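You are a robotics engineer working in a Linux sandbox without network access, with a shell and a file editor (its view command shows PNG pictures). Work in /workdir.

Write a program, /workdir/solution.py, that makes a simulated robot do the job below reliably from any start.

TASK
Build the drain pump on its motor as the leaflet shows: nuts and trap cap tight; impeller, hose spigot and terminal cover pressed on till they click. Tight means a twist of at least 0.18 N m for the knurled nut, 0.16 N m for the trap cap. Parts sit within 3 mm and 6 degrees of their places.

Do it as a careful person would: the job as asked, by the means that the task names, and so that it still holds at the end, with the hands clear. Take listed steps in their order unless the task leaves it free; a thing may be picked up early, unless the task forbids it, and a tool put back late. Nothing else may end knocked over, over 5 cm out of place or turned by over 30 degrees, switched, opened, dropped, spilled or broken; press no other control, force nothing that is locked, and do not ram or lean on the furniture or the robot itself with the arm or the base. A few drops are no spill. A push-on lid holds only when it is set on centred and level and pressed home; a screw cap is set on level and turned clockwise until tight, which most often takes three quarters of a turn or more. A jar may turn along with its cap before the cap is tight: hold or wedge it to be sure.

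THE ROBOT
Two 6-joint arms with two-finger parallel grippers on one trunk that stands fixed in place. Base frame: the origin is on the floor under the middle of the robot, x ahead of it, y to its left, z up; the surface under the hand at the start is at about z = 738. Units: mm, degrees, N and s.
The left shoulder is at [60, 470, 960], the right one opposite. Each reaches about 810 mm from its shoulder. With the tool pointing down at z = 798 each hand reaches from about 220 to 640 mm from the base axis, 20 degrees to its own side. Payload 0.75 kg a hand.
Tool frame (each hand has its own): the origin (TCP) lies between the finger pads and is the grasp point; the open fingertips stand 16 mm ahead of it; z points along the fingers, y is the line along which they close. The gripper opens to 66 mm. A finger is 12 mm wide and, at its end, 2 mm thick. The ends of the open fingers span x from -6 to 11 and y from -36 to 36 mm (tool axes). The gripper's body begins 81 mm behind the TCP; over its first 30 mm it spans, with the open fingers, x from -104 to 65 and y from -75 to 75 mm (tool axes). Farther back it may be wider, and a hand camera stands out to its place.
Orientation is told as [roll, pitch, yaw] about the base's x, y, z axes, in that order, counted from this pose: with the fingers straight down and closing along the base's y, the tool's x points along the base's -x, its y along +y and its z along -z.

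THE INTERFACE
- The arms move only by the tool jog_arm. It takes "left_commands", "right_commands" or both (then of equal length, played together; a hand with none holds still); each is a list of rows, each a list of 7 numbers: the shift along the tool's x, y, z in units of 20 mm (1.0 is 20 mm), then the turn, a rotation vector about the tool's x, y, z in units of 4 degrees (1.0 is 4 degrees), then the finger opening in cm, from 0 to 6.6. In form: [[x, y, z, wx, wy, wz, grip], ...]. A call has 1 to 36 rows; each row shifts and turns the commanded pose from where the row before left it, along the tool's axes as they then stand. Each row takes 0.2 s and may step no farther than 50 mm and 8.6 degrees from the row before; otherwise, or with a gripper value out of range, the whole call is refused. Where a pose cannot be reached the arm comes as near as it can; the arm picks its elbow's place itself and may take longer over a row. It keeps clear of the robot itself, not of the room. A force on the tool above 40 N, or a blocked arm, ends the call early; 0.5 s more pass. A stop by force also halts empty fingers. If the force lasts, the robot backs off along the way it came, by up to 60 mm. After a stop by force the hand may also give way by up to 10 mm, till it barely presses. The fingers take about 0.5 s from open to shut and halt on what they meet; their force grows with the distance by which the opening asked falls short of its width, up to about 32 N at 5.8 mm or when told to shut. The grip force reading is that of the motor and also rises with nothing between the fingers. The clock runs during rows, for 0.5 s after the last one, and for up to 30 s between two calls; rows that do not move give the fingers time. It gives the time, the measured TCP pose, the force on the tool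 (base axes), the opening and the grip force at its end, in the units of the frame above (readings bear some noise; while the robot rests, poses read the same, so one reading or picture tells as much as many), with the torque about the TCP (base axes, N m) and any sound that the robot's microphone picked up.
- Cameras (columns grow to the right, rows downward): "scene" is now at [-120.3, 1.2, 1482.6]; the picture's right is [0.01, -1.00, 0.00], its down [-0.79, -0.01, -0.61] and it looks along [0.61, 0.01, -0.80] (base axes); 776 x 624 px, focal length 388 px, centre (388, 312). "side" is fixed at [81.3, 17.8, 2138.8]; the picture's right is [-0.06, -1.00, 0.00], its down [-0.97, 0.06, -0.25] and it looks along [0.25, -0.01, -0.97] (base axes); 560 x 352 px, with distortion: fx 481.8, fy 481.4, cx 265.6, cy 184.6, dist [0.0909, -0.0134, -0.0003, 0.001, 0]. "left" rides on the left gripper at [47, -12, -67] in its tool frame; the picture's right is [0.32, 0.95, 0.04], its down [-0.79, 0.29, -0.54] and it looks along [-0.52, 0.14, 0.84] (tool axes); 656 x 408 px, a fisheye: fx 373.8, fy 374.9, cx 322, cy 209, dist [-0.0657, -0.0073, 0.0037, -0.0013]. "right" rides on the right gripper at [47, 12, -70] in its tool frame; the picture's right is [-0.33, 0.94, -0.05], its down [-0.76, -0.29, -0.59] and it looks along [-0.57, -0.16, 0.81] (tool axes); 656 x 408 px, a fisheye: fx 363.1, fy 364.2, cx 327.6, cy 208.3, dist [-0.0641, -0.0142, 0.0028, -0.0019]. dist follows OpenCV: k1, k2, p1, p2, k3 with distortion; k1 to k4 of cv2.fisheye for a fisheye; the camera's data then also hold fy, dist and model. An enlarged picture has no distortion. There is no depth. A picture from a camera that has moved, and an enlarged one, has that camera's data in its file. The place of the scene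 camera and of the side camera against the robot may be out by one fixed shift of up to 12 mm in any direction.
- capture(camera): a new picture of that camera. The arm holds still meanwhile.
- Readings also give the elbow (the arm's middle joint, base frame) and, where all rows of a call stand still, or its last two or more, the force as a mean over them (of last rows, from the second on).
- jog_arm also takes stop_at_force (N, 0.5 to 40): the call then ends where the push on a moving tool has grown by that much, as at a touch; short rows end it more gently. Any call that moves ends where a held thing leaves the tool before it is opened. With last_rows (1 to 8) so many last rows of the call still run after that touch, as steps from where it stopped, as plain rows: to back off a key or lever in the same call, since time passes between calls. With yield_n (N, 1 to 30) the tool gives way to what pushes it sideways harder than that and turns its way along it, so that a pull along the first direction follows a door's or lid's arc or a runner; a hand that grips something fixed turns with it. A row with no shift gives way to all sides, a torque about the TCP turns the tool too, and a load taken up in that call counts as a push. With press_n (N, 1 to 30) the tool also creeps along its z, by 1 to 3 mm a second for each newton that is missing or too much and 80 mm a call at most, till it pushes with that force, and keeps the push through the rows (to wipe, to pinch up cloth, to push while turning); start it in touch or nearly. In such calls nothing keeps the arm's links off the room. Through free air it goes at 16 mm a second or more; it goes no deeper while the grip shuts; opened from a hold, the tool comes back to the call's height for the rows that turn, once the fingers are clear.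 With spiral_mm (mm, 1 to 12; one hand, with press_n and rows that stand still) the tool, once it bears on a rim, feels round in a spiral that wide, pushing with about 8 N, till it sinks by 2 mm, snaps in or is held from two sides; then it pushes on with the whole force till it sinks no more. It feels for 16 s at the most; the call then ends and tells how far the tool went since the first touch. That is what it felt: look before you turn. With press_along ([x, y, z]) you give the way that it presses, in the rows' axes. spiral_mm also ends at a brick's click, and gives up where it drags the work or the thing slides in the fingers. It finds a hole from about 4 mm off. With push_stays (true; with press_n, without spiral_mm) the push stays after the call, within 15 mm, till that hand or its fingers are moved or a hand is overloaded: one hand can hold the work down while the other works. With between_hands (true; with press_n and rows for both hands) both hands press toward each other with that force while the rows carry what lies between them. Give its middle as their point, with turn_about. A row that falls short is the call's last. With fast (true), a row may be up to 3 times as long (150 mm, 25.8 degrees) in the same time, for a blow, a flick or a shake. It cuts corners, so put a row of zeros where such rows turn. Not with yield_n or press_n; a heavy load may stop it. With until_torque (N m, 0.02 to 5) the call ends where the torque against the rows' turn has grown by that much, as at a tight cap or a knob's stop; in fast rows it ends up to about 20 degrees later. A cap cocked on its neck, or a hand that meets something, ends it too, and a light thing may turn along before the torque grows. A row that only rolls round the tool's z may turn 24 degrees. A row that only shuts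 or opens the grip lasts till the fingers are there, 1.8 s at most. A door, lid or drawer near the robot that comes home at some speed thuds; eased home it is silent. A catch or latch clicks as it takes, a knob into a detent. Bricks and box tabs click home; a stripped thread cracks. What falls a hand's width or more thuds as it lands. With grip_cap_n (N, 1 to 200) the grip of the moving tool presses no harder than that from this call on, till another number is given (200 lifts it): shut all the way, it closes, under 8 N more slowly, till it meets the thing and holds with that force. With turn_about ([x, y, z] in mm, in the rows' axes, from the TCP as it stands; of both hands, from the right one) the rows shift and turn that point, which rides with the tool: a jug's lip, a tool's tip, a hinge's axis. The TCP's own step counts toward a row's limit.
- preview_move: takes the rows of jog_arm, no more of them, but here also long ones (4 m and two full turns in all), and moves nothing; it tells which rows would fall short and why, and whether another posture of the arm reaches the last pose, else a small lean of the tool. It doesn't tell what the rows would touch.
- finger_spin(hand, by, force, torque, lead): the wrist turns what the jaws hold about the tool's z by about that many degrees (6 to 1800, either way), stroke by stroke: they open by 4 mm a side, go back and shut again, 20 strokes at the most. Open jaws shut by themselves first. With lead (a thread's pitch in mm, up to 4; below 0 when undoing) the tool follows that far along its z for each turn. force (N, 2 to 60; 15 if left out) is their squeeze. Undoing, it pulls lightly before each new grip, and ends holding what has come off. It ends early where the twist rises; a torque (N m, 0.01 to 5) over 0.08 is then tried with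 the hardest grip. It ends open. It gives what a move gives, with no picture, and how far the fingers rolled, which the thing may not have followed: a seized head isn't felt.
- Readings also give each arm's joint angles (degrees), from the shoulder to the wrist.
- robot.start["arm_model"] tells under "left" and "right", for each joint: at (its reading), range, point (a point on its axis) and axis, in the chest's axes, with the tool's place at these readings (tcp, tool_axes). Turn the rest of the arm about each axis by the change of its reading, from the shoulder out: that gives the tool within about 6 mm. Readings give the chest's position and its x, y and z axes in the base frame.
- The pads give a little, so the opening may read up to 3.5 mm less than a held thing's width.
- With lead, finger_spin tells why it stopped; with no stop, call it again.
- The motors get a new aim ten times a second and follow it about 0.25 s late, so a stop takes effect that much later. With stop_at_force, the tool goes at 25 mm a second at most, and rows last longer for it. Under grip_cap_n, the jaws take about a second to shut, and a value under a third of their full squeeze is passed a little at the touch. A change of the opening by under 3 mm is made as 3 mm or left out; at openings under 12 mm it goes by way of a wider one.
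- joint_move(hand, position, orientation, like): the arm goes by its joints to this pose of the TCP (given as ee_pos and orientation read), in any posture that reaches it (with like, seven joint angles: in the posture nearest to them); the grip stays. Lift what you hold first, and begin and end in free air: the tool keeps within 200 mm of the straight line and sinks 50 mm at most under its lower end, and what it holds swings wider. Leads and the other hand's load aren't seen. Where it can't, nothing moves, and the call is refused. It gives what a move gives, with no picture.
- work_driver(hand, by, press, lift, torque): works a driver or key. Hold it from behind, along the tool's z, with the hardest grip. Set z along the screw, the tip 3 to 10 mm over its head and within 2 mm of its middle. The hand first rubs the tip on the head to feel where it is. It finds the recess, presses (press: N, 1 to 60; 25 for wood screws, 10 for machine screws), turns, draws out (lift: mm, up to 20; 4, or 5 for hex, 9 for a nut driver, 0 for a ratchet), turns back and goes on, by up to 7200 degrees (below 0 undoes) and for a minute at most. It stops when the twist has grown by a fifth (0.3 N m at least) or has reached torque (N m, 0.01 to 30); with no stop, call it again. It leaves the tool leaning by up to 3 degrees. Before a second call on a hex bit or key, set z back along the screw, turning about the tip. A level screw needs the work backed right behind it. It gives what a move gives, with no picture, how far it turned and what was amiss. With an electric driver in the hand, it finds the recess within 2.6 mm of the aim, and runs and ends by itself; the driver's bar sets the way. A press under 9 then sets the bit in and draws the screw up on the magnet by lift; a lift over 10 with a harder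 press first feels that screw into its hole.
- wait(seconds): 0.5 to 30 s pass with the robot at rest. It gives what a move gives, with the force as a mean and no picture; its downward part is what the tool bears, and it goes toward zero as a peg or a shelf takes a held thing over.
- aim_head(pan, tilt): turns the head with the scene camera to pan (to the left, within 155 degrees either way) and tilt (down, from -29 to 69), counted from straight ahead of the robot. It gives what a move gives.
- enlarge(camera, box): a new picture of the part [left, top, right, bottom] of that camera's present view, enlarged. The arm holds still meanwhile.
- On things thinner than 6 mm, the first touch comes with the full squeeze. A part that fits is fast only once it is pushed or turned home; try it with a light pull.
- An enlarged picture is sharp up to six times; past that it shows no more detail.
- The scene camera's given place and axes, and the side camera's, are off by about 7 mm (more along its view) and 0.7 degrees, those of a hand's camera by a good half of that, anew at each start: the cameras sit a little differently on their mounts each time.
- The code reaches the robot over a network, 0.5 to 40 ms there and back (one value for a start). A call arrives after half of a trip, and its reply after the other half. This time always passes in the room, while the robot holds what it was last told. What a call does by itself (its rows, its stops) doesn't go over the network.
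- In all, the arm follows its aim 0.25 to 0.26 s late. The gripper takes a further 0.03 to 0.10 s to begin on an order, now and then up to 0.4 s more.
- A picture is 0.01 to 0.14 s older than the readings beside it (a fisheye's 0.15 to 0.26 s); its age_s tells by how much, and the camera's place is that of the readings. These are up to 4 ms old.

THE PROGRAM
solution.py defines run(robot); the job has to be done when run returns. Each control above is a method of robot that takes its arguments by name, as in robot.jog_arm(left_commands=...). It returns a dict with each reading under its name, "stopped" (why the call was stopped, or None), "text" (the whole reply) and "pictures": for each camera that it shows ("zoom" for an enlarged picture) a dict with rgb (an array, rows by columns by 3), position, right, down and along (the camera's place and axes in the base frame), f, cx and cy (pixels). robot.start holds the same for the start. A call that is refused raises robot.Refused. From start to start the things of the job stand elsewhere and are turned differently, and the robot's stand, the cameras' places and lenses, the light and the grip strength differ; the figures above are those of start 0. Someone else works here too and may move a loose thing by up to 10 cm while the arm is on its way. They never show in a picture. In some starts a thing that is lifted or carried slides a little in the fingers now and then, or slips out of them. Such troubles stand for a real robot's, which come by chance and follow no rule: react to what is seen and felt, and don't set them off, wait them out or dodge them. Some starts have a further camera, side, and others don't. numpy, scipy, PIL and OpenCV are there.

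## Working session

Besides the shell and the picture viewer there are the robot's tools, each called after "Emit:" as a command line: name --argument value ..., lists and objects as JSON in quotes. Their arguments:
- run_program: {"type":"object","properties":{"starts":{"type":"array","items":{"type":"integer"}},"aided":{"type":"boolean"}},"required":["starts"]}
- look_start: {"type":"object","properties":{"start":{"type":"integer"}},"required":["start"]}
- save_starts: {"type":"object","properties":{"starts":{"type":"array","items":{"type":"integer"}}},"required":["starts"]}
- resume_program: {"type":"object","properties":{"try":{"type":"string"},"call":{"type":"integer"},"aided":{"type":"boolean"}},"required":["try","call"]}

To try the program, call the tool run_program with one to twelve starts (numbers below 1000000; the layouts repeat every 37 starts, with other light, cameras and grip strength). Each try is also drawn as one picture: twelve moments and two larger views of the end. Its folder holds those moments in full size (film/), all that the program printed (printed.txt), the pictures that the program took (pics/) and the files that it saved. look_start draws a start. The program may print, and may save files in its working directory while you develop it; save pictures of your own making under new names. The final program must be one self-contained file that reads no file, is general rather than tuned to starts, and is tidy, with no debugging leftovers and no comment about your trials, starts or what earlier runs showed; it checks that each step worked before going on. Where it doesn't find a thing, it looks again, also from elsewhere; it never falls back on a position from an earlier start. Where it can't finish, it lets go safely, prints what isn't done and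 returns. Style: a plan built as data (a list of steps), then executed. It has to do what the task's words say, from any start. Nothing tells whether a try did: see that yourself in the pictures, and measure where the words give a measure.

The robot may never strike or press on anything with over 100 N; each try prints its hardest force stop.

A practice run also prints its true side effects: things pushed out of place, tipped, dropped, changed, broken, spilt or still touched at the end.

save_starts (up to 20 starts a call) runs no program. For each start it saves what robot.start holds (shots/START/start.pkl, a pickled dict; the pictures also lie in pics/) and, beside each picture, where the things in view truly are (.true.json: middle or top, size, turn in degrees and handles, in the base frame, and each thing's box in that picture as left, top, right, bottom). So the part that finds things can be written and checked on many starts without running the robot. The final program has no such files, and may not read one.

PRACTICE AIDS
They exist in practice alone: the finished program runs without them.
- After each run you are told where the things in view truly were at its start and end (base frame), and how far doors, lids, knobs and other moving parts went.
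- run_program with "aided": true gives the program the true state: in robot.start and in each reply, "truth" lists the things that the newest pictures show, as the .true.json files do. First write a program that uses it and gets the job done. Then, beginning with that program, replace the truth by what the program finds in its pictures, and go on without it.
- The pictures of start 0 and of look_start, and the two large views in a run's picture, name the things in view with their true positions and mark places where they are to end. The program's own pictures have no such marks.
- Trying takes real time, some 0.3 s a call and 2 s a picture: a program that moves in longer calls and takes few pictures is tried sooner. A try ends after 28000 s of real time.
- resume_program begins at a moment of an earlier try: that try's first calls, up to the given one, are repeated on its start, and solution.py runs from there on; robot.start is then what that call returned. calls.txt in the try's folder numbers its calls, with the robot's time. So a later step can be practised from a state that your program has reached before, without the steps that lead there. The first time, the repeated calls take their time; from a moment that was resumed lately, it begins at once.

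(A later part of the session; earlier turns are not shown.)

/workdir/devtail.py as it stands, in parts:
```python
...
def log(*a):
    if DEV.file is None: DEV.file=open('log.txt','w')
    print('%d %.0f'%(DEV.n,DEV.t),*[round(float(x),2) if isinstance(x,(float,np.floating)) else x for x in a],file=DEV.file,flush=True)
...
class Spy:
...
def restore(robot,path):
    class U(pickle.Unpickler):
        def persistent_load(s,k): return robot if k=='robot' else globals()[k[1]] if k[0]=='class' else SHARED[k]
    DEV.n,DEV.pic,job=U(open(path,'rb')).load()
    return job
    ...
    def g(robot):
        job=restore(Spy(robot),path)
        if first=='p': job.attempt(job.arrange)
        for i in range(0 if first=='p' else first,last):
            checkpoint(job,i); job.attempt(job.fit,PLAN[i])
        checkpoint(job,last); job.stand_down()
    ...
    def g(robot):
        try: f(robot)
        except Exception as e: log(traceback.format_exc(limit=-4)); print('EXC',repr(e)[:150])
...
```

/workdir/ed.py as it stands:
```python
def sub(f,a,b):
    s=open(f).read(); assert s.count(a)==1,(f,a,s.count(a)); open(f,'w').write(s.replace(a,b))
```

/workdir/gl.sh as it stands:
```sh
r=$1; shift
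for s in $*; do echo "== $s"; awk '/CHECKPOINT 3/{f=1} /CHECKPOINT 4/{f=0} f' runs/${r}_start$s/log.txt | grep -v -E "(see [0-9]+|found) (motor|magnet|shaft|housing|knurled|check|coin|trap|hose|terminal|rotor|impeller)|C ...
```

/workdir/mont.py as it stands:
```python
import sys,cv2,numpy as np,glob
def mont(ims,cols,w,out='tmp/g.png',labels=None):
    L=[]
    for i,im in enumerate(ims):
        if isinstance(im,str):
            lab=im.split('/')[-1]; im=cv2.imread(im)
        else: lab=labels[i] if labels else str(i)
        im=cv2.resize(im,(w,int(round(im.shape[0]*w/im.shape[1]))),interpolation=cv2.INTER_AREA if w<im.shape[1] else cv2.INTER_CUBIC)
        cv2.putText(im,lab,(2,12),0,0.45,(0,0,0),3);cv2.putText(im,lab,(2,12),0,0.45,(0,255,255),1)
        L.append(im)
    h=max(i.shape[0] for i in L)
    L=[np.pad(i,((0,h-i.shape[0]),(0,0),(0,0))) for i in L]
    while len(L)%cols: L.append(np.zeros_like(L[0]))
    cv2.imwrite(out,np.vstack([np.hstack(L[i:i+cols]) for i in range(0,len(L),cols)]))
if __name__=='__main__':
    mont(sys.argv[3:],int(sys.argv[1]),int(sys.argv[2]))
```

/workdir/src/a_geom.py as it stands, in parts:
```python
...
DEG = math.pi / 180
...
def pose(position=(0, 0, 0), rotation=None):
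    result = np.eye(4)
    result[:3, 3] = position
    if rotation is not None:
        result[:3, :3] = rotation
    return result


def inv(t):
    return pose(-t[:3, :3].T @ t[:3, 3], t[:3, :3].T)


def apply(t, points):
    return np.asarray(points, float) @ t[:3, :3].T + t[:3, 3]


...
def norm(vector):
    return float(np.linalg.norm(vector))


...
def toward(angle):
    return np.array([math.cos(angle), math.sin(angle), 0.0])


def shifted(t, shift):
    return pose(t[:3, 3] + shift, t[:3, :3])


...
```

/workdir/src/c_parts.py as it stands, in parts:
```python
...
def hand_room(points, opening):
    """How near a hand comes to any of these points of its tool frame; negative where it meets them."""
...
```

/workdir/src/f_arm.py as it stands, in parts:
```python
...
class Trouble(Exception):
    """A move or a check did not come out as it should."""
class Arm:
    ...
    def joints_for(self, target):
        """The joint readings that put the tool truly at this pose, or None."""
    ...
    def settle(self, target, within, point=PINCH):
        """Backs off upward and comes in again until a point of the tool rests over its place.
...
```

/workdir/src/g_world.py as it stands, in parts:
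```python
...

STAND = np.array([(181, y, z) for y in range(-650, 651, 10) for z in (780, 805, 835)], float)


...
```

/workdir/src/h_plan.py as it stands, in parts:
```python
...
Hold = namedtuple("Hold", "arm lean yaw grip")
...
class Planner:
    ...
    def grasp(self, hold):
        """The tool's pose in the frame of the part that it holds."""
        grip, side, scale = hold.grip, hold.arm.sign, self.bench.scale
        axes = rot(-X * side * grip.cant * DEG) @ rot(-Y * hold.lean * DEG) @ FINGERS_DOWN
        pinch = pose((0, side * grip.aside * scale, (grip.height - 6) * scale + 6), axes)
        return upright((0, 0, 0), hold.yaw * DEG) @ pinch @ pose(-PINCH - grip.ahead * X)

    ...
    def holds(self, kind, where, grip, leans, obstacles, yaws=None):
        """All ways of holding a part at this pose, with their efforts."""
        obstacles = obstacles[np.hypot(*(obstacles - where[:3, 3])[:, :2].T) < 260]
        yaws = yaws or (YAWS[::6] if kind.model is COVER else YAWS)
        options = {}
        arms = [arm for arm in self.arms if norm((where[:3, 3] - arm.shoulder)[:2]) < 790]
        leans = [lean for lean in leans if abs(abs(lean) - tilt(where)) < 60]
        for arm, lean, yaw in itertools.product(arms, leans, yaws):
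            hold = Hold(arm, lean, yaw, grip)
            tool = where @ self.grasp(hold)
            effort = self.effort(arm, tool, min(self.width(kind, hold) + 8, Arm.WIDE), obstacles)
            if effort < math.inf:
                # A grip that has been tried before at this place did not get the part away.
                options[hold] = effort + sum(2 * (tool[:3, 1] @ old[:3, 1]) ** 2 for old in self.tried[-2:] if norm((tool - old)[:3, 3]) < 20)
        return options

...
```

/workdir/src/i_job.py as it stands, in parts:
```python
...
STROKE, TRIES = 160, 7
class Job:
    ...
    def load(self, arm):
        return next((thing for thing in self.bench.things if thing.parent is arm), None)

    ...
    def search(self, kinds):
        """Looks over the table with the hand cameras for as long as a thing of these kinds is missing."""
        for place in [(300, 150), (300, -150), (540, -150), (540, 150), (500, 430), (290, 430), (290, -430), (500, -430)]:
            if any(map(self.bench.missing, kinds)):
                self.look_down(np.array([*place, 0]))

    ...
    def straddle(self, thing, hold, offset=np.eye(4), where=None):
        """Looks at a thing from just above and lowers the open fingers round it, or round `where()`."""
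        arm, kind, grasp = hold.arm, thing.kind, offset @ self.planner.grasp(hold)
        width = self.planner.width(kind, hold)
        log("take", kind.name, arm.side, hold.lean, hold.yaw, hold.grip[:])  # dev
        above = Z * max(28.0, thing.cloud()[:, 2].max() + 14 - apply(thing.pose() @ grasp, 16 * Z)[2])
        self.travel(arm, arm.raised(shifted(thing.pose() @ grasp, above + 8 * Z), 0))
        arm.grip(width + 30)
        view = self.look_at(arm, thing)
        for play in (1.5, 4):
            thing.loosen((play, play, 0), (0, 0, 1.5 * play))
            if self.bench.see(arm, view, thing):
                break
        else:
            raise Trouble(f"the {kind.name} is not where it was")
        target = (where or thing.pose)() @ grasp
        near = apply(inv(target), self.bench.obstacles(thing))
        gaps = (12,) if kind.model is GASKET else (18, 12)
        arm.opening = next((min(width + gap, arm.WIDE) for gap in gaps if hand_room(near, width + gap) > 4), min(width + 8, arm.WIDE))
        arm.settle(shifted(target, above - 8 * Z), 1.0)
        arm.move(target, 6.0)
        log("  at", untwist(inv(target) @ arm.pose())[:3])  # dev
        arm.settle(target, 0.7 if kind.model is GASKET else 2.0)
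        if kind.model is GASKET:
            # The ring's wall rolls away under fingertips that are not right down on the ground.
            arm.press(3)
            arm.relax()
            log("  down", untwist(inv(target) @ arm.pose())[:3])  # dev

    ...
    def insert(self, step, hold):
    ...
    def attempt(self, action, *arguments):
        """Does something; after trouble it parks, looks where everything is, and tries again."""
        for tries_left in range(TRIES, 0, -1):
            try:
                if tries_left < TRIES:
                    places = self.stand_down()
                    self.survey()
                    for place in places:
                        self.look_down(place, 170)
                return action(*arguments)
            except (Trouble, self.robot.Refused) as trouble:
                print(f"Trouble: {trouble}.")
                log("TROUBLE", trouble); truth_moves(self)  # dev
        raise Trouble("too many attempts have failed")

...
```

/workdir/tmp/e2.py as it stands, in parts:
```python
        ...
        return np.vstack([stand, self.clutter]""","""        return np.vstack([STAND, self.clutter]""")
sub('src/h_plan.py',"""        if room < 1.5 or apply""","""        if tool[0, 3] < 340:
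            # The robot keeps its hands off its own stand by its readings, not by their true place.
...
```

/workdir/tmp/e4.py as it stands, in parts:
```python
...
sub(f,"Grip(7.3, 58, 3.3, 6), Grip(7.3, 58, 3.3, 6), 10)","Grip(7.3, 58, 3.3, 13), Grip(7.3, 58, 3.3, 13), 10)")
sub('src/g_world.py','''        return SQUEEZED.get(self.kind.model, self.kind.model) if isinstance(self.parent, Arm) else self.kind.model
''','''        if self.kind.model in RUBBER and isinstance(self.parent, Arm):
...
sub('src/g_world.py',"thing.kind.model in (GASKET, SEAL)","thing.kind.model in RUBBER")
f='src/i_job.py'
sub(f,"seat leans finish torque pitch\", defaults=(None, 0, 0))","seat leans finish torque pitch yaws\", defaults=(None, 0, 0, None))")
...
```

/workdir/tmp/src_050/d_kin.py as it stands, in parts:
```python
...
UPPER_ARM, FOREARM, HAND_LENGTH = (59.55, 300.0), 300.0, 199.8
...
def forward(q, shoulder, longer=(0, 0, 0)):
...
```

```bash
cd /workdir && cat > m_.py <<'EOF'
from rp import *
import re,collections
sh,out=pickle.load(open('runs/055_start4/prev.pkl','rb'))
R=[(hand_room(apply(inv(T),STAND),66),'body' in t,T,q,t) for T,q,t in out]
print('ok rooms',np.sort([r[0] for r in R if not r[1]])[:25].round())
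for r in sorted(R,key=lambda r:-r[0]):
    if r[1]: print('%.0f'%r[0],r[2][:3,3].round(),'x',r[2][:3,0].round(1),'z',r[2][:3,2].round(1),re.search('short by (\S+)',r[4])[1], 'wrist',(r[2][:3,3]-HAND_LENGTH*r[2][:3,2]).round())
job=restore(None,'runs/050_start4/cp/2.pkl'); th=next(t for t in job.bench.things if t.kind.name=='impeller'); arm=job.arms[1]
T=forward(arm.joints_for(th.pose()@job.planner.grasp(Hold(arm,0,135,th.kind.pinch))),arm.shoulder); print(T.round(2),hand_room(apply(inv(T),STAND),66))
EOF
python m_.py; python - <<'EOF'
import cv2
im=cv2.imread('/workdir/start0/pics/000_scene.png'); im=(255*(im[330:]/255.)**.45).astype('uint8'); cv2.imwrite('/workdir/tmp/g.png',im)
EOF
```

```text
ok rooms [-5. -5. -5. -4. -4. -4. -3. -3. -3. -2. -2. -2. -2. -2. -1. -1. -1. -1. -0.  0.  0.  0.  1.  1.  1.]
11 [ 249. -471.  768.] x [0.9 0.5 0. ] z [ 0.  0. -1.] 48.0 wrist [ 249. -471.  968.]
11 [ 253. -428.  753.] x [ 0.9 -0.4  0. ] z [ 0.  0. -1.] 28.0 wrist [ 253. -428.  953.]
7 [ 253. -471.  784.] x [0.8 0.5 0.2] z [ 0.2  0.2 -1. ] 55.0 wrist [ 222. -512.  977.]
4 [ 242. -475.  760.] x [0.9 0.5 0. ] z [ 0.  0. -1.] 59.0 wrist [ 242. -475.  960.]
2 [ 212. -440.  742.] x [-0.5  0.4  0.8] z [-0.5  0.5 -0.6] 104.0 wrist [ 320. -548.  871.]
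1 [ 226. -124.  739.] x [-1.   0.2  0. ] z [ 0.  0. -1.] 26.0 wrist [ 226. -124.  939.]
-1 [ 247. -440.  774.] x [0.7 0.7 0. ] z [ 0.  0. -1.] 22.0 wrist [ 247. -440.  974.]
-2 [ 224. -317.  779.] x [-0.8  0.4  0.4] z [-0.2  0.5 -0.9] 27.0 wrist [ 256. -411.  952.]
-2 [ 243. -532.  785.] x [ 0. -1.  0.] z [ 0.  0. -1.] 6.0 wrist [ 243. -532.  985.]
-3 [ 232. -319.  741.] x [-0.9 -0.5  0. ] z [ 0.  0. -1.] 24.0 wrist [ 232. -319.  941.]
-3 [ 247. -541.  757.] x [ 0.9  0.4 -0.1] z [ 0.1 -0.5 -0.9] 78.0 wrist [ 221. -444.  930.]
-3 [ 232. -436.  778.] x [0.9 0.5 0. ] z [ 0.  0. -1.] 44.0 wrist [ 232. -436.  978.]
-3 [ 242. -495.  746.] x [-0.6  0.8 -0.2] z [-0.  -0.3 -1. ] 8.0 wrist [ 249. -444.  939.]
-4 [ 211. -383.  741.] x [-0.6 -0.8  0.1] z [-0.4  0.2 -0.9] 93.0 wrist [ 300. -427.  914.]
-4 [225. -45. 773.] x [-0.9  0.4  0. ] z [ 0.  0. -1.] 16.0 wrist [225. -45. 973.]
-4 [226. -90. 747.] x [-1.   0.1  0. ] z [ 0.  0. -1.] 18.0 wrist [226. -90. 947.]
-5 [ 254. -306.  745.] x [0. 1. 0.] z [ 0.  0. -1.] 15.0 wrist [ 254. -306.  945.]
-5 [ 308. -146.  757.] x [-0.5 -0.5 -0.7] z [ 0.7  0.2 -0.6] 11.0 wrist [ 160. -184.  885.]
-5 [ 239. -448.  772.] x [-0.4  0.9  0. ] z [ 0.  0. -1.] 24.0 wrist [ 239. -448.  972.]
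-5 [ 207. -104.  750.] x [ 0.6 -0.8 -0.2] z [-0.5 -0.2 -0.9] 85.0 wrist [300. -68. 923.]
[[   1.     -0.02    0.01  244.6 ]
 [  -0.02   -1.     -0.01 -409.2 ]
 [   0.01    0.01   -1.    762.02]
 [   0.      0.      0.      1.  ]] 24.38803744859308/workdir/m_.py:7: SyntaxWarning: invalid escape sequence '\S'
  if r[1]: print('%.0f'%r[0],r[2][:3,3].round(),'x',r[2][:3,0].round(1),'z',r[2][:3,2].round(1),re.search('short by (\S+)',r[4])[1], 'wrist',(r[2][:3,3]-HAND_LENGTH*r[2][:3,2]).round())
```

View /workdir/tmp/g.png

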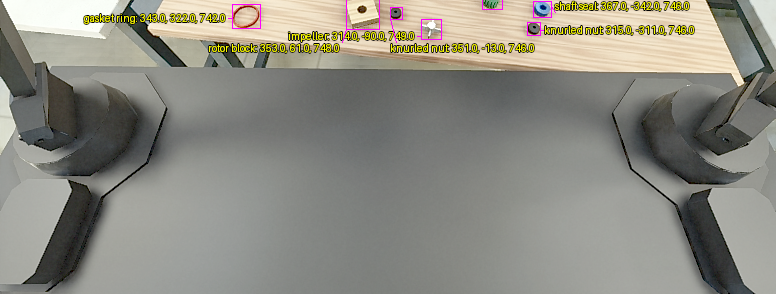

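```bash
cd /workdir && cat > tmp/e.py <<'EOF'
import sys; sys.path.insert(0,'/workdir')
from ed import sub
J='src/i_job.py'; P='src/h_plan.py'; W='src/g_world.py'
sub(W,'''STAND = np.array([(181, y, z) for y in range(-650, 651, 10) for z in (780, 805, 835)], float)
''','''# Points on the robot's own stand: its front edge, and the turret under each shoulder.
STAND = np.array([(181, y, z) for y in range(-650, 651, 10) for z in (780, 805, 835)]
                 + [(60, y, z) + 76 * toward(angle * DEG) for y in (-470, 470) for z in (850, 880, 910) for angle in range(-90, 91, 9)])
''')
sub(P,'sum(2 * (tool[:3, 1] @ old[:3, 1]) ** 2 for old in self.tried[-2:] if norm((tool - old)[:3, 3]) < 20)','sum((0.4 + 1.3 * tool[:3, 1] @ old[:3, 1]) ** 2 for old in self.tried if norm((tool - old)[:3, 3]) < 20)')
sub(J,'''        for tries_left in range(TRIES, 0, -1):
''','''        self.planner.tried.clear()
        self.ruled_out.clear()
        for tries_left in range(TRIES, 0, -1):
''')
sub(J,'''        arm.settle(shifted(target, above - 8 * Z), 1.0)
''','''        arm.settle(shifted(target, above - 8 * Z), 1.0)
        if norm((arm.pose() - target)[:3, 3] - above + 8 * Z) > 8:
            raise Trouble(f"the hand does not get to the {kind.name}")
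''')
EOF
python tmp/e.py; python m_.py 2>/dev/null | cut -c1-130 | sed -n '1,5p;$p';  V=1 timeout 560 python dry.py 2>&1 | grep '!!'; python build.py all devtail.py "run=guarded(spied(run))"
```

```text
ok rooms [-5. -5. -5. -4. -4. -4. -3. -3. -3. -2. -2. -2. -2. -2. -1. -1. -1. -1. -0.  0.  0.  0.  1.  1.  1.]
11 [ 253. -428.  753.] x [ 0.9 -0.4  0. ] z [ 0.  0. -1.] 28.0 wrist [ 253. -428.  953.]
7 [ 253. -471.  784.] x [0.8 0.5 0.2] z [ 0.2  0.2 -1. ] 55.0 wrist [ 222. -512.  977.]
3 [ 249. -471.  768.] x [0.9 0.5 0. ] z [ 0.  0. -1.] 48.0 wrist [ 249. -471.  968.]
2 [ 212. -440.  742.] x [-0.5  0.4  0.8] z [-0.5  0.5 -0.6] 104.0 wrist [ 320. -548.  871.]
 [   0.      0.      0.      1.  ]] -0.25106571599980043
import ok 1945 lines
```

Emit:
run_program --starts '[4,7,8,9,10,11,13]' --aided true

```text
start 4: the program ran to its end; ended at 1569 s after 1128 calls; force stops 0; side effects: none; picture: runs/056_start4/film.png
truly, at the start (base frame, mm): pump motor middle [415.0, 23.0, 790.0], turned -109.0 degrees; magnet rotor middle [285.0, 290.0, 765.0], turned 141.0 degrees; shaft seal middle [418.0, 421.0, 740.0]; gasket ring middle [306.0, 370.0, 737.0]; pump housing middle [507.0, 201.0, 770.0], turned 134.0 degrees; check valve middle [403.0, -171.0, 746.0], turned 7.0 degrees; coin strainer middle [439.0, -333.0, 753.0], turned 174.0 degrees; impeller middle [246.0, -410.0, 744.0], turned 88.0 degrees; knurled nut middle [558.0, -93.0, 741.0], turned 8.0 degrees; knurled nut middle [403.0, -130.0, 741.0], turned -134.0 degrees; knurled nut middle [261.0, -64.0, 741.0], turned 26.0 degrees; hose spigot middle [312.0, -171.0, 749.0], turned 126.0 degrees; trap cap middle [340.0, -365.0, 747.0], turned -89.0 degrees; terminal cover middle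 [625.0, 315.0, 743.0], turned 73.0 degrees; rotor block middle [359.0, 214.0, 743.0], turned -128.0 degrees; rubber mount middle [674.0, -539.0, 746.0], turned -47.0 degrees
truly, at the end (base frame, mm): pump motor middle [344.0, -105.0, 790.0], turned -123.0 degrees; magnet rotor middle [353.0, -112.0, 780.0], turned 164.0 degrees; shaft seal middle [353.0, -113.0, 790.0]; gasket ring middle [354.0, -113.0, 790.0]; pump housing middle [362.0, -124.0, 823.0], turned -123.0 degrees; check valve middle [349.0, -174.0, 836.0], turned 4.0 degrees; coin strainer middle [355.0, -112.0, 853.0], turned -114.0 degrees; impeller middle [353.0, -112.0, 813.0], turned -167.0 degrees; knurled nut middle [352.0, -53.0, 841.0], turned -153.0 degrees; knurled nut middle [403.0, -144.0, 841.0], turned 128.0 degrees; knurled nut middle [299.0, -134.0, 841.0], turned -120.0 degrees; hose spigot middle [349.0, -173.0, 849.0], turned 10.0 degrees; trap cap middle [354.0, -113.0, 863.0], turned 99.0 degrees; terminal cover middle [295.0, -73.0, 788.0], turned 57.0 degrees; rotor block middle [359.0, 214.0, 743.0], turned -128.0 degrees
Trouble: the impeller is not where it was.
Trouble: the way is out of reach.
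The pump is built.

start 7: the program ran to its end; ended at 1505 s after 1066 calls; force stops 0; side effects: none; picture: runs/056_start7/film.png
truly, at the start (base frame, mm): pump motor middle [490.0, 81.0, 796.0], turned -74.0 degrees; magnet rotor middle [287.0, 134.0, 771.0], turned -116.0 degrees; shaft seal middle [458.0, 471.0, 747.0]; gasket ring middle [341.0, 351.0, 743.0]; pump housing middle [558.0, 288.0, 777.0], turned 93.0 degrees; check valve middle [504.0, -279.0, 752.0], turned -107.0 degrees; coin strainer middle [486.0, -394.0, 759.0], turned 131.0 degrees; impeller middle [355.0, 462.0, 750.0], turned 141.0 degrees; knurled nut middle [299.0, -12.0, 747.0], turned -173.0 degrees; knurled nut middle [325.0, -143.0, 747.0], turned -36.0 degrees; knurled nut middle [361.0, -471.0, 747.0], turned 124.0 degrees; hose spigot middle [399.0, -138.0, 756.0], turned -19.0 degrees; trap cap middle [237.0, -373.0, 754.0], turned -104.0 degrees; terminal cover middle [562.0, -141.0, 749.0], turned 163.0 degrees; rotor block middle [334.0, 247.0, 749.0], turned -50.0 degrees
truly, at the end (base frame, mm): pump motor middle [414.0, 123.0, 796.0], turned -47.0 degrees; magnet rotor middle [423.0, 132.0, 787.0], turned -149.0 degrees; shaft seal middle [421.0, 132.0, 797.0]; gasket ring middle [423.0, 132.0, 797.0]; pump housing middle [435.0, 137.0, 831.0], turned -46.0 degrees; check valve middle [481.0, 113.0, 844.0], turned -156.0 degrees; coin strainer middle [422.0, 133.0, 861.0], turned -140.0 degrees; impeller middle [423.0, 132.0, 820.0], turned 88.0 degrees; knurled nut middle [466.0, 173.0, 849.0], turned 156.0 degrees; knurled nut middle [431.0, 73.0, 849.0], turned 26.0 degrees; knurled nut middle [364.0, 144.0, 849.0], turned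 -112.0 degrees; hose spigot middle [481.0, 113.0, 857.0], turned -52.0 degrees; trap cap middle [422.0, 133.0, 871.0], turned 169.0 degrees; terminal cover middle [371.0, 83.0, 795.0], turned 133.0 degrees; rotor block middle [334.0, 247.0, 749.0], turned -50.0 degrees
Trouble: the coin strainer is not where it was.
The pump is built.

start 8: the program ran to its end; ended at 1463 s after 1104 calls; force stops 0; side effects: none; picture: runs/056_start8/film.png
truly, at the start (base frame, mm): pump motor middle [454.0, -77.0, 800.0], turned 14.0 degrees; magnet rotor middle [326.0, 17.0, 777.0], turned -54.0 degrees; shaft seal middle [312.0, -24.0, 754.0]; gasket ring middle [610.0, 303.0, 751.0]; pump housing middle [476.0, 108.0, 782.0], turned -115.0 degrees; check valve middle [232.0, -267.0, 759.0], turned -57.0 degrees; coin strainer middle [618.0, -354.0, 766.0], turned 12.0 degrees; impeller middle [324.0, 423.0, 757.0], turned 105.0 degrees; knurled nut middle [344.0, -293.0, 754.0], turned -7.0 degrees; knurled nut middle [475.0, -410.0, 754.0], turned -30.0 degrees; knurled nut middle [392.0, -518.0, 754.0], turned 166.0 degrees; hose spigot middle [302.0, -383.0, 762.0], turned -90.0 degrees; trap cap middle [471.0, -254.0, 760.0], turned -1.0 degrees; terminal cover middle [575.0, -193.0, 756.0], turned 65.0 degrees; rotor block middle [368.0, 159.0, 756.0], turned -136.0 degrees; rubber mount middle [709.0, -541.0, 761.0], turned -53.0 degrees
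truly, at the end (base frame, mm): pump motor middle [391.0, -150.0, 800.0], turned 34.0 degrees; magnet rotor middle [384.0, -140.0, 792.0], turned -87.0 degrees; shaft seal middle [383.0, -141.0, 800.0]; gasket ring middle [384.0, -140.0, 801.0]; pump housing middle [382.0, -127.0, 833.0], turned 35.0 degrees; check valve middle [411.0, -88.0, 845.0], turned -174.0 degrees; coin strainer middle [384.0, -140.0, 861.0], turned 81.0 degrees; impeller middle [384.0, -140.0, 823.0], turned 86.0 degrees; knurled nut middle [364.0, -193.0, 849.0], turned 11.0 degrees; knurled nut middle [353.0, -94.0, 849.0], turned 40.0 degrees; knurled nut middle [440.0, -141.0, 849.0], turned 162.0 degrees; hose spigot middle [411.0, -88.0, 857.0], turned 4.0 degrees; trap cap middle [384.0, -140.0, 871.0], turned -130.0 degrees; terminal cover middle [422.0, -196.0, 799.0], turned -145.0 degrees
Trouble: the gasket ring is not in the hand as it was.
Trouble: the gasket ring does not hang well.
Trouble: the trap cap does not go in.
The pump is built.

start 9: the program ran to its end; ended at 1723 s after 1244 calls; force stops 0; side effects: none; picture: runs/056_start9/film.png
truly, at the start (base frame, mm): pump motor middle [426.0, -41.0, 789.0], turned -93.0 degrees; magnet rotor middle [396.0, 230.0, 765.0], turned -138.0 degrees; shaft seal middle [296.0, 420.0, 742.0]; gasket ring middle [435.0, 402.0, 739.0]; pump housing middle [490.0, 173.0, 771.0], turned -7.0 degrees; check valve middle [310.0, 19.0, 747.0], turned -77.0 degrees; coin strainer middle [315.0, -353.0, 754.0], turned -161.0 degrees; impeller middle [317.0, -415.0, 745.0], turned -141.0 degrees; knurled nut middle [558.0, -189.0, 743.0], turned 113.0 degrees; knurled nut middle [367.0, 260.0, 743.0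], turned -93.0 degrees; knurled nut middle [550.0, -328.0, 743.0], turned -21.0 degrees; hose spigot middle [490.0, -397.0, 751.0], turned 49.0 degrees; trap cap middle [464.0, -197.0, 749.0], turned -131.0 degrees; terminal cover middle [378.0, -201.0, 744.0], turned 60.0 degrees; rotor block middle [355.0, 154.0, 744.0], turned -55.0 degrees
truly, at the end (base frame, mm): pump motor middle [376.0, -117.0, 789.0], turned -109.0 degrees; magnet rotor middle [387.0, -121.0, 780.0], turned -126.0 degrees; shaft seal middle [389.0, -121.0, 789.0]; gasket ring middle [387.0, -122.0, 790.0]; pump housing middle [397.0, -130.0, 821.0], turned -110.0 degrees; check valve middle [396.0, -178.0, 834.0], turned -140.0 degrees; coin strainer middle [387.0, -121.0, 850.0], turned -89.0 degrees; impeller middle [387.0, -121.0, 811.0], turned -153.0 degrees; knurled nut middle [342.0, -154.0, 838.0], turned 79.0 degrees; knurled nut middle [371.0, -67.0, 838.0], turned -97.0 degrees; knurled nut middle [440.0, -139.0, 838.0], turned -149.0 degrees; hose spigot middle [396.0, -178.0, 846.0], turned -19.0 degrees; trap cap middle [387.0, -121.0, 860.0], turned 36.0 degrees; terminal cover middle [323.0, -99.0, 788.0], turned -109.0 degrees
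Trouble: the left arm was stopped in row 7 (left hand): the held thing left the tool; the commanded pose is now the measured one.
Trouble: the knurled nut does not go in.
Trouble: the knurled nut is not where it was.
The pump is built.

start 10: the program ran to its end; ended at 1693 s after 1248 calls; force stops 0; side effects: none; picture: runs/056_start10/film.png
truly, at the start (base frame, mm): pump motor middle [493.0, 59.0, 800.0], turned 85.0 degrees; magnet rotor middle [389.0, 615.0, 774.0], turned -77.0 degrees; shaft seal middle [286.0, 569.0, 749.0]; gasket ring middle [567.0, 473.0, 744.0]; pump housing middle [537.0, 327.0, 780.0], turned 94.0 degrees; check valve middle [339.0, 462.0, 754.0], turned -115.0 degrees; coin strainer middle [348.0, -236.0, 761.0], turned -136.0 degrees; impeller middle [584.0, 200.0, 752.0], turned 10.0 degrees; knurled nut middle [443.0, 210.0, 749.0], turned -63.0 degrees; knurled nut middle [326.0, 92.0, 749.0], turned -79.0 degrees; knurled nut middle [330.0, 14.0, 749.0], turned 24.0 degrees; hose spigot middle [519.0, -92.0, 758.0], turned 142.0 degrees; trap cap middle [378.0, -114.0, 756.0], turned -101.0 degrees; terminal cover middle [416.0, -188.0, 751.0], turned -10.0 degrees; rotor block middle [370.0, 314.0, 751.0], turned -44.0 degrees
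truly, at the end (base frame, mm): pump motor middle [401.0, 137.0, 800.0], turned 95.0 degrees; magnet rotor middle [389.0, 137.0, 790.0], turned -135.0 degrees; shaft seal middle [387.0, 135.0, 800.0]; gasket ring middle [388.0, 136.0, 800.0]; pump housing middle [375.0, 140.0, 835.0], turned 95.0 degrees; check valve middle [354.0, 188.0, 849.0], turned -178.0 degrees; coin strainer middle [389.0, 135.0, 866.0], turned 150.0 degrees; impeller middle [389.0, 137.0, 824.0], turned 48.0 degrees; knurled nut middle [419.0, 190.0, 854.0], turned -79.0 degrees; knurled nut middle [327.0, 131.0, 854.0], turned -79.0 degrees; knurled nut middle [428.0, 89.0, 854.0], turned -24.0 degrees; hose spigot middle [354.0, 188.0, 862.0], turned 20.0 degrees; trap cap middle [388.0, 135.0, 877.0], turned 75.0 degrees; terminal cover middle [462.0, 143.0, 798.0], turned -86.0 degrees; rotor block middle [370.0, 314.0, 751.0], turned -44.0 degrees
Trouble: the terminal cover does not go in.
Trouble: the terminal cover does not go in.
The pump is built.

start 11: the program ran to its end; ended at 609 s after 418 calls; force stops 0; side effects: none; picture: runs/056_start11/film.png
truly, at the start (base frame, mm): pump motor middle [497.0, 7.0, 792.0], turned -15.0 degrees; magnet rotor middle [269.0, 163.0, 765.0], turned -166.0 degrees; shaft seal middle [333.0, 71.0, 739.0]; gasket ring middle [510.0, 427.0, 735.0]; pump housing middle [493.0, 241.0, 771.0], turned 178.0 degrees; check valve middle [324.0, -220.0, 745.0], turned -144.0 degrees; coin strainer middle [347.0, -88.0, 752.0], turned 25.0 degrees; impeller middle [571.0, -221.0, 743.0], turned -168.0 degrees; knurled nut middle [306.0, 150.0, 739.0], turned -115.0 degrees; knurled nut middle [319.0, -138.0, 739.0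], turned -96.0 degrees; knurled nut middle [418.0, 466.0, 739.0], turned -78.0 degrees; hose spigot middle [457.0, -321.0, 748.0], turned -89.0 degrees; trap cap middle [414.0, -176.0, 746.0], turned 113.0 degrees; terminal cover middle [498.0, -190.0, 741.0], turned 144.0 degrees; rotor block middle [356.0, 269.0, 741.0], turned -114.0 degrees
truly, at the end (base frame, mm): pump motor middle [388.0, 126.0, 792.0], turned -25.0 degrees; magnet rotor middle [394.0, 138.0, 782.0], turned 167.0 degrees; shaft seal middle [392.0, 138.0, 792.0]; gasket ring middle [389.0, 139.0, 807.0]; pump housing middle [308.0, 419.0, 771.0], turned -120.0 degrees; check valve middle [324.0, -220.0, 745.0], turned -144.0 degrees; coin strainer middle [347.0, -88.0, 752.0], turned 25.0 degrees; impeller middle [394.0, 138.0, 817.0], turned -164.0 degrees; knurled nut middle [407.0, 371.0, 739.0], turned -131.0 degrees; knurled nut middle [319.0, -138.0, 739.0], turned -96.0 degrees; knurled nut middle [418.0, 466.0, 739.0], turned -78.0 degrees; hose spigot middle [457.0, -321.0, 748.0], turned -89.0 degrees; trap cap middle [414.0, -176.0, 746.0], turned 113.0 degrees; terminal cover middle [498.0, -190.0, 741.0], turned 144.0 degrees; rotor block middle [356.0, 283.0, 741.0], turned -110.0 degrees
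Trouble: the gasket ring is not where it was.
Trouble: the gasket ring is not where it was.
Trouble: the gasket ring is not where it was.
Trouble: the gasket ring is not where it was.
Trouble: the gasket ring is not where it was.
Trouble: the gasket ring is not where it was.
Trouble: the gasket ring is not where it was.
Giving up: too many attempts have failed.
Not fitted: gasket ring, housing, knurled nut, knurled nut, knurled nut, check valve, hose spigot, coin strainer, trap cap, terminal cover

start 13: the program ran to its end; ended at 2063 s after 1509 calls; force stops 0; side effects: none; picture: runs/056_start13/film.png
truly, at the start (base frame, mm): pump motor middle [469.0, 41.0, 792.0], turned -90.0 degrees; magnet rotor middle [366.0, 414.0, 765.0], turned -29.0 degrees; shaft seal middle [677.0, -326.0, 739.0]; gasket ring middle [469.0, 336.0, 735.0]; pump housing middle [607.0, 229.0, 771.0], turned -70.0 degrees; check valve middle [511.0, -153.0, 745.0], turned -59.0 degrees; coin strainer middle [277.0, -315.0, 752.0], turned -170.0 degrees; impeller middle [438.0, -139.0, 743.0], turned 115.0 degrees; knurled nut middle [363.0, -122.0, 739.0], turned 161.0 degrees; knurled nut middle [365.0, 147.0, 739.0], turned 137.0 degrees; knurled nut middle [372.0, -334.0, 739.0], turned 131.0 degrees; hose spigot middle [424.0, -245.0, 748.0], turned 145.0 degrees; trap cap middle [612.0, -94.0, 746.0], turned -126.0 degrees; terminal cover middle [453.0, 553.0, 742.0], turned 136.0 degrees; rotor block middle [400.0, 231.0, 763.0], turned -78.0 degrees
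truly, at the end (base frame, mm): pump motor middle [356.0, -158.0, 792.0], turned -114.0 degrees; magnet rotor middle [368.0, -163.0, 782.0], turned -55.0 degrees; shaft seal middle [369.0, -164.0, 792.0]; gasket ring middle [367.0, -162.0, 792.0]; pump housing middle [377.0, -173.0, 828.0], turned -114.0 degrees; check valve middle [372.0, -227.0, 842.0], turned -100.0 degrees; coin strainer middle [368.0, -162.0, 860.0], turned -85.0 degrees; impeller middle [368.0, -163.0, 816.0], turned -157.0 degrees; knurled nut middle [425.0, -189.0, 847.0], turned 135.0 degrees; knurled nut middle [356.0, -101.0, 847.0], turned -77.0 degrees; knurled nut middle [313.0, -195.0, 847.0], turned -154.0 degrees; hose spigot middle [372.0, -228.0, 855.0], turned 80.0 degrees; trap cap middle [502.0, -293.0, 746.0], turned -81.0 degrees; terminal cover middle [453.0, 553.0, 742.0], turned 136.0 degrees; rotor block middle [400.0, 231.0, 763.0], turned -78.0 degrees
Trouble: the coin strainer is not where it was.
Trouble: the trap cap does not go in.
Trouble: the trap cap does not go in.
Trouble: the trap cap does not go in.
Trouble: the trap cap does not go in.
Trouble: the trap cap does not go in.
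Trouble: the trap cap does not go in.
Trouble: the trap cap does not go in.
Giving up: too many attempts have failed.
Not fitted: trap cap, terminal cover
```

```bash
cd /workdir; cat > st.sh <<'EOF'
#!/bin/bash
# st.sh run step [lines] [exclude]
awk -v a="CHECKPOINT $2 " -v b="CHECKPOINT $(( $2 + 1 )) " '$0~a{f=1} $0~b{f=0} f' runs/$1/log.txt | grep -v -E "${4:-see .* ok|  at |settle|hop }" | tr -s ' ' | sed 's/^\([0-9]*\) [0-9]* /\1 /; s/ range.*//; s/\(\.[0-9]\)[0-9]\([] ]\)/\1\2/g' | cut -c1-130 | head -${3:-40}
EOF
chmod +x st.sh; N=26 ./gl.sh 056 11 8 9; for s in 4 7 10 13; do ./st.sh 056_start$s 3 | grep -E "lowered|TRUTH|mend" | cut -c1-60 | tr '\n' ';'; echo; done; ./st.sh 056_start13 11 34 "see .* ok|  at |hop " | cut -c1-70
```

```text
== 11
take left 0 315; see 39 0.7; settle 1 [ 0.3 -0.6 0.9]; settle 0 [-0.5 -0.2 -0.7]; down [ 0.2 -0.5 0.6]; width 3.4 4.2 0.5; width 1.9 4.2 0.0; see 40 0.66; held [ 7.5 -27.4 22. ] [ 3.6 -0.9 -57.1]; see 41 0.51; held [ 10.6 -27.7 20.8] [ 6.0 -0.0 -56.9]; settle 1 [-0.4 -0.6 -1.2]; see 42 0.54; held [ 11.4 -27.8 20.2] [ 6.5 0.4 -56.9]; settle 0 [ 0.5 -0.0 -0.0]; lowered [1.1 0.2 7.3 ] 0.64; see 43 0.45; held [ 11.3 -27.9 18.2] [ 7.3 -0.2 -56.8]; settle 2 [ 0.0 -0.0 0.1]; see 44 0.37; seated True [2.1 2.5 2.9] 6.0; see 45 0.4; seated True [2.0 2.5 3.1] 8.9; TRUTH [-4.3 -1. 13.4] ;mend [2.0 2.5 3.1] 90
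take left 0 -1.0;
== 8
take left 0 30; see 33 0.74; settle 1 [-0.3 -0.8 -0.8]; settle 0 [-0.6 0.0 -0.6]; down [0.3 0.2 0.6]; width 2.4 3.7 1.3; see 34 0.49; held [ -0.0 -23.6 16.7] [ 12.3 9.5 -55.1]; see 35 NO 0.3 534 [ 3.3 2.5 -5.5 4.1 -3.8 -0.2; see 35 NO 0.2 533 [ 3.6 2.4 -6.2 3.9 -9.7 -0.6;TROUBLE the is not in the hand as it was; see 36 0.84
take left 15 315; see 38 0.73; settle 1 [ 0.4 -0.0 -1.1]; settle 7 [-0.2 -0.2 0.4]; down [-0.1 -0.5 -0.7]; width 2.2 3.7 0.6; see 39 0.72; held [ 7.1 -21.6 23.8] [-12.1 -18.5 -52.8]; see 40 0.71; held [ 7.4 -21.4 24.2] [-12.1 -19.3 -52.5]; settle 2 [-0.8 -0.9 -0.5 ]
take right 0 90; see 41 0.8; settle 1 [ 0.5 -0.1 0.2];
== 9
take left 0 315; see 39 0.73; settle 2 [ 1.0 -0.4 0.0]; settle 0 [-0.2 -0.3 -0.6]; down [-0.1 -0.4 0.5]; width 2.2 3.7 1.4; see 40 0.57; held [ 3.8 -23.7 22.7] [ 0.9 -2.9 -57.2]; see 41 0.59; held [ 3.0 -23.7 23.2] [ 2.8 -3.4 -57.1]; settle 1 [-0.7 0.3 0.5]
take right 0 105; see 42 0.76; settle 1 [ 0.7 -0.4 -0.6]; settle 8 [-0.7 -1.3 -0.6]; down [-3.1 -1.0 -0.3]; width 2.2 3.7 3.4; see 43 0.61; held [ 4.5 23.3 21.0] [ 3.0 5.3 -56.9]; see 44 0.56; held [ 3.3 23.1 21.8] [ 1.3 5.5 -57.0]; settle 1 [ 0.2 0.2 -0.3]; see 45 0.54; held [ 2.9 23.0 22.1] [ 0.8 5.8 -57. ]; settle 3 [ 0.3 -0.3 -0.1]; lowered [ 0.5 -1.2 3.0] -1.09;
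345 lowered [-0.8 -0.0 5.4] -0.5;357 TRUTH gasket ring [-0.1 -0.2 -0.1] tilt None yaw None mo;
212 lowered [-0.0 0.7 5.3 ] -0.81;226 TRUTH gasket ring [-0.7 1. 0.3] tilt None yaw None motor;
262 lowered [-0.4 -0.3 2.2] -0.47;277 TRUTH gasket ring [-0. 1.3 -0.6] tilt None yaw None moto;
310 lowered [-0.8 -2.3 4.1] 0.91;326 TRUTH gasket ring [ 1.1 -1.1 -0.1] tilt None yaw None mo;
898 CHECKPOINT 11 call 898
898 take trap cap right 28 45 (16, 56, 3.0, 0, 0, 0)
903 settle 1 [-0.5 -0.1 -1.4] [ 0. -0.0 -0.0 -0.0 0.0 0.0]
904 settle 0 [-0.5 0.6 0.2] [ 0. -0.0 -0.0 -0.0 0.0 0.0]
905 width 57.4 58.9 22.3
909 held [10.8 0.0 23.8] [-27.1 0.0 -50.4]
910 settle 1 [-0.2 -0.3 -0.5] [-0.0 -0. -0.0 -0.0 0.1 0.0]
914 take trap cap right 0 315 (16, 56, 0, 0, 0, 0)
919 settle 1 [ 0.3 -0.4 -0.3] [ 0.0 -0.0 0.0 -0.0 -0.0 0.2]
920 settle 0 [-0.1 0.6 0.5] [ 0.0 -0.0 0.0 -0.0 -0.0 0.2]
921 width 57.1 58.9 22.8
925 held [ 0.8 0.0 28.2] [ -4.2 0.0 -57.1]
926 settle 1 [-0. 0.1 -0.5] [ 0. -0.0 0.0 0.0 -0.0 0.0]
928 held [ 0.8 -0.0 28.4] [ -4.3 0.0 -57.1]
929 settle 0 [0.3 0.2 0.0] [ 0. -0.0 0.0 0.0 -0.0 0.0]
930 lowered [-0.2 -0.0 10.1] 3.62
931 lowered [-0.2 -0.0 10.1 ] 3.6
932 lowered [-0.1 -0.0 10.0] 3.53
936 held [ 0.8 -0.0 28.5] [ -3.9 0.0 -57.1]
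937 settle 1 [ 0.0 0.1 -0.9] [-0.0 -0.0 0.0 0.0 0.0 0.0]
938 lowered [-0.2 0.0 10.1] 3.63
939 lowered [-0.1 -0. 10.0] 3.53
940 lowered [-0.1 0.0 10.0] 3.53
944 held [ 0.8 -0.0 28.5] [ -3.6 0.0 -57.1]
946 settle 2 [ 0.3 0.0 -0.2] [ 0.0 -0.0 0.0 -0.0 0.0 0.1]
947 lowered [-0.3 0.3 10.3] 3.83
948 lowered [-0.2 0.3 10.2] 3.76
949 lowered [-0.2 0.3 10.2] 3.75
953 held [ 0.9 -0.0 28.6] [ -3.7 0.0 -57.1]
954 settle 1 [-0.0 -0.3 -0.8] [ 0.0 -0.0 -0.0 -0.0 0.1 0.1 ]
955 lowered [ 0.0 0.3 10.1] 3.67
956 lowered [ 0.1 0.4 10.0] 3.58
957 lowered [0.2 0.3 9.9] 3.48
961 held [ 0.9 -0. 28.6] [ -3.6 -0.0 -57.1]
```

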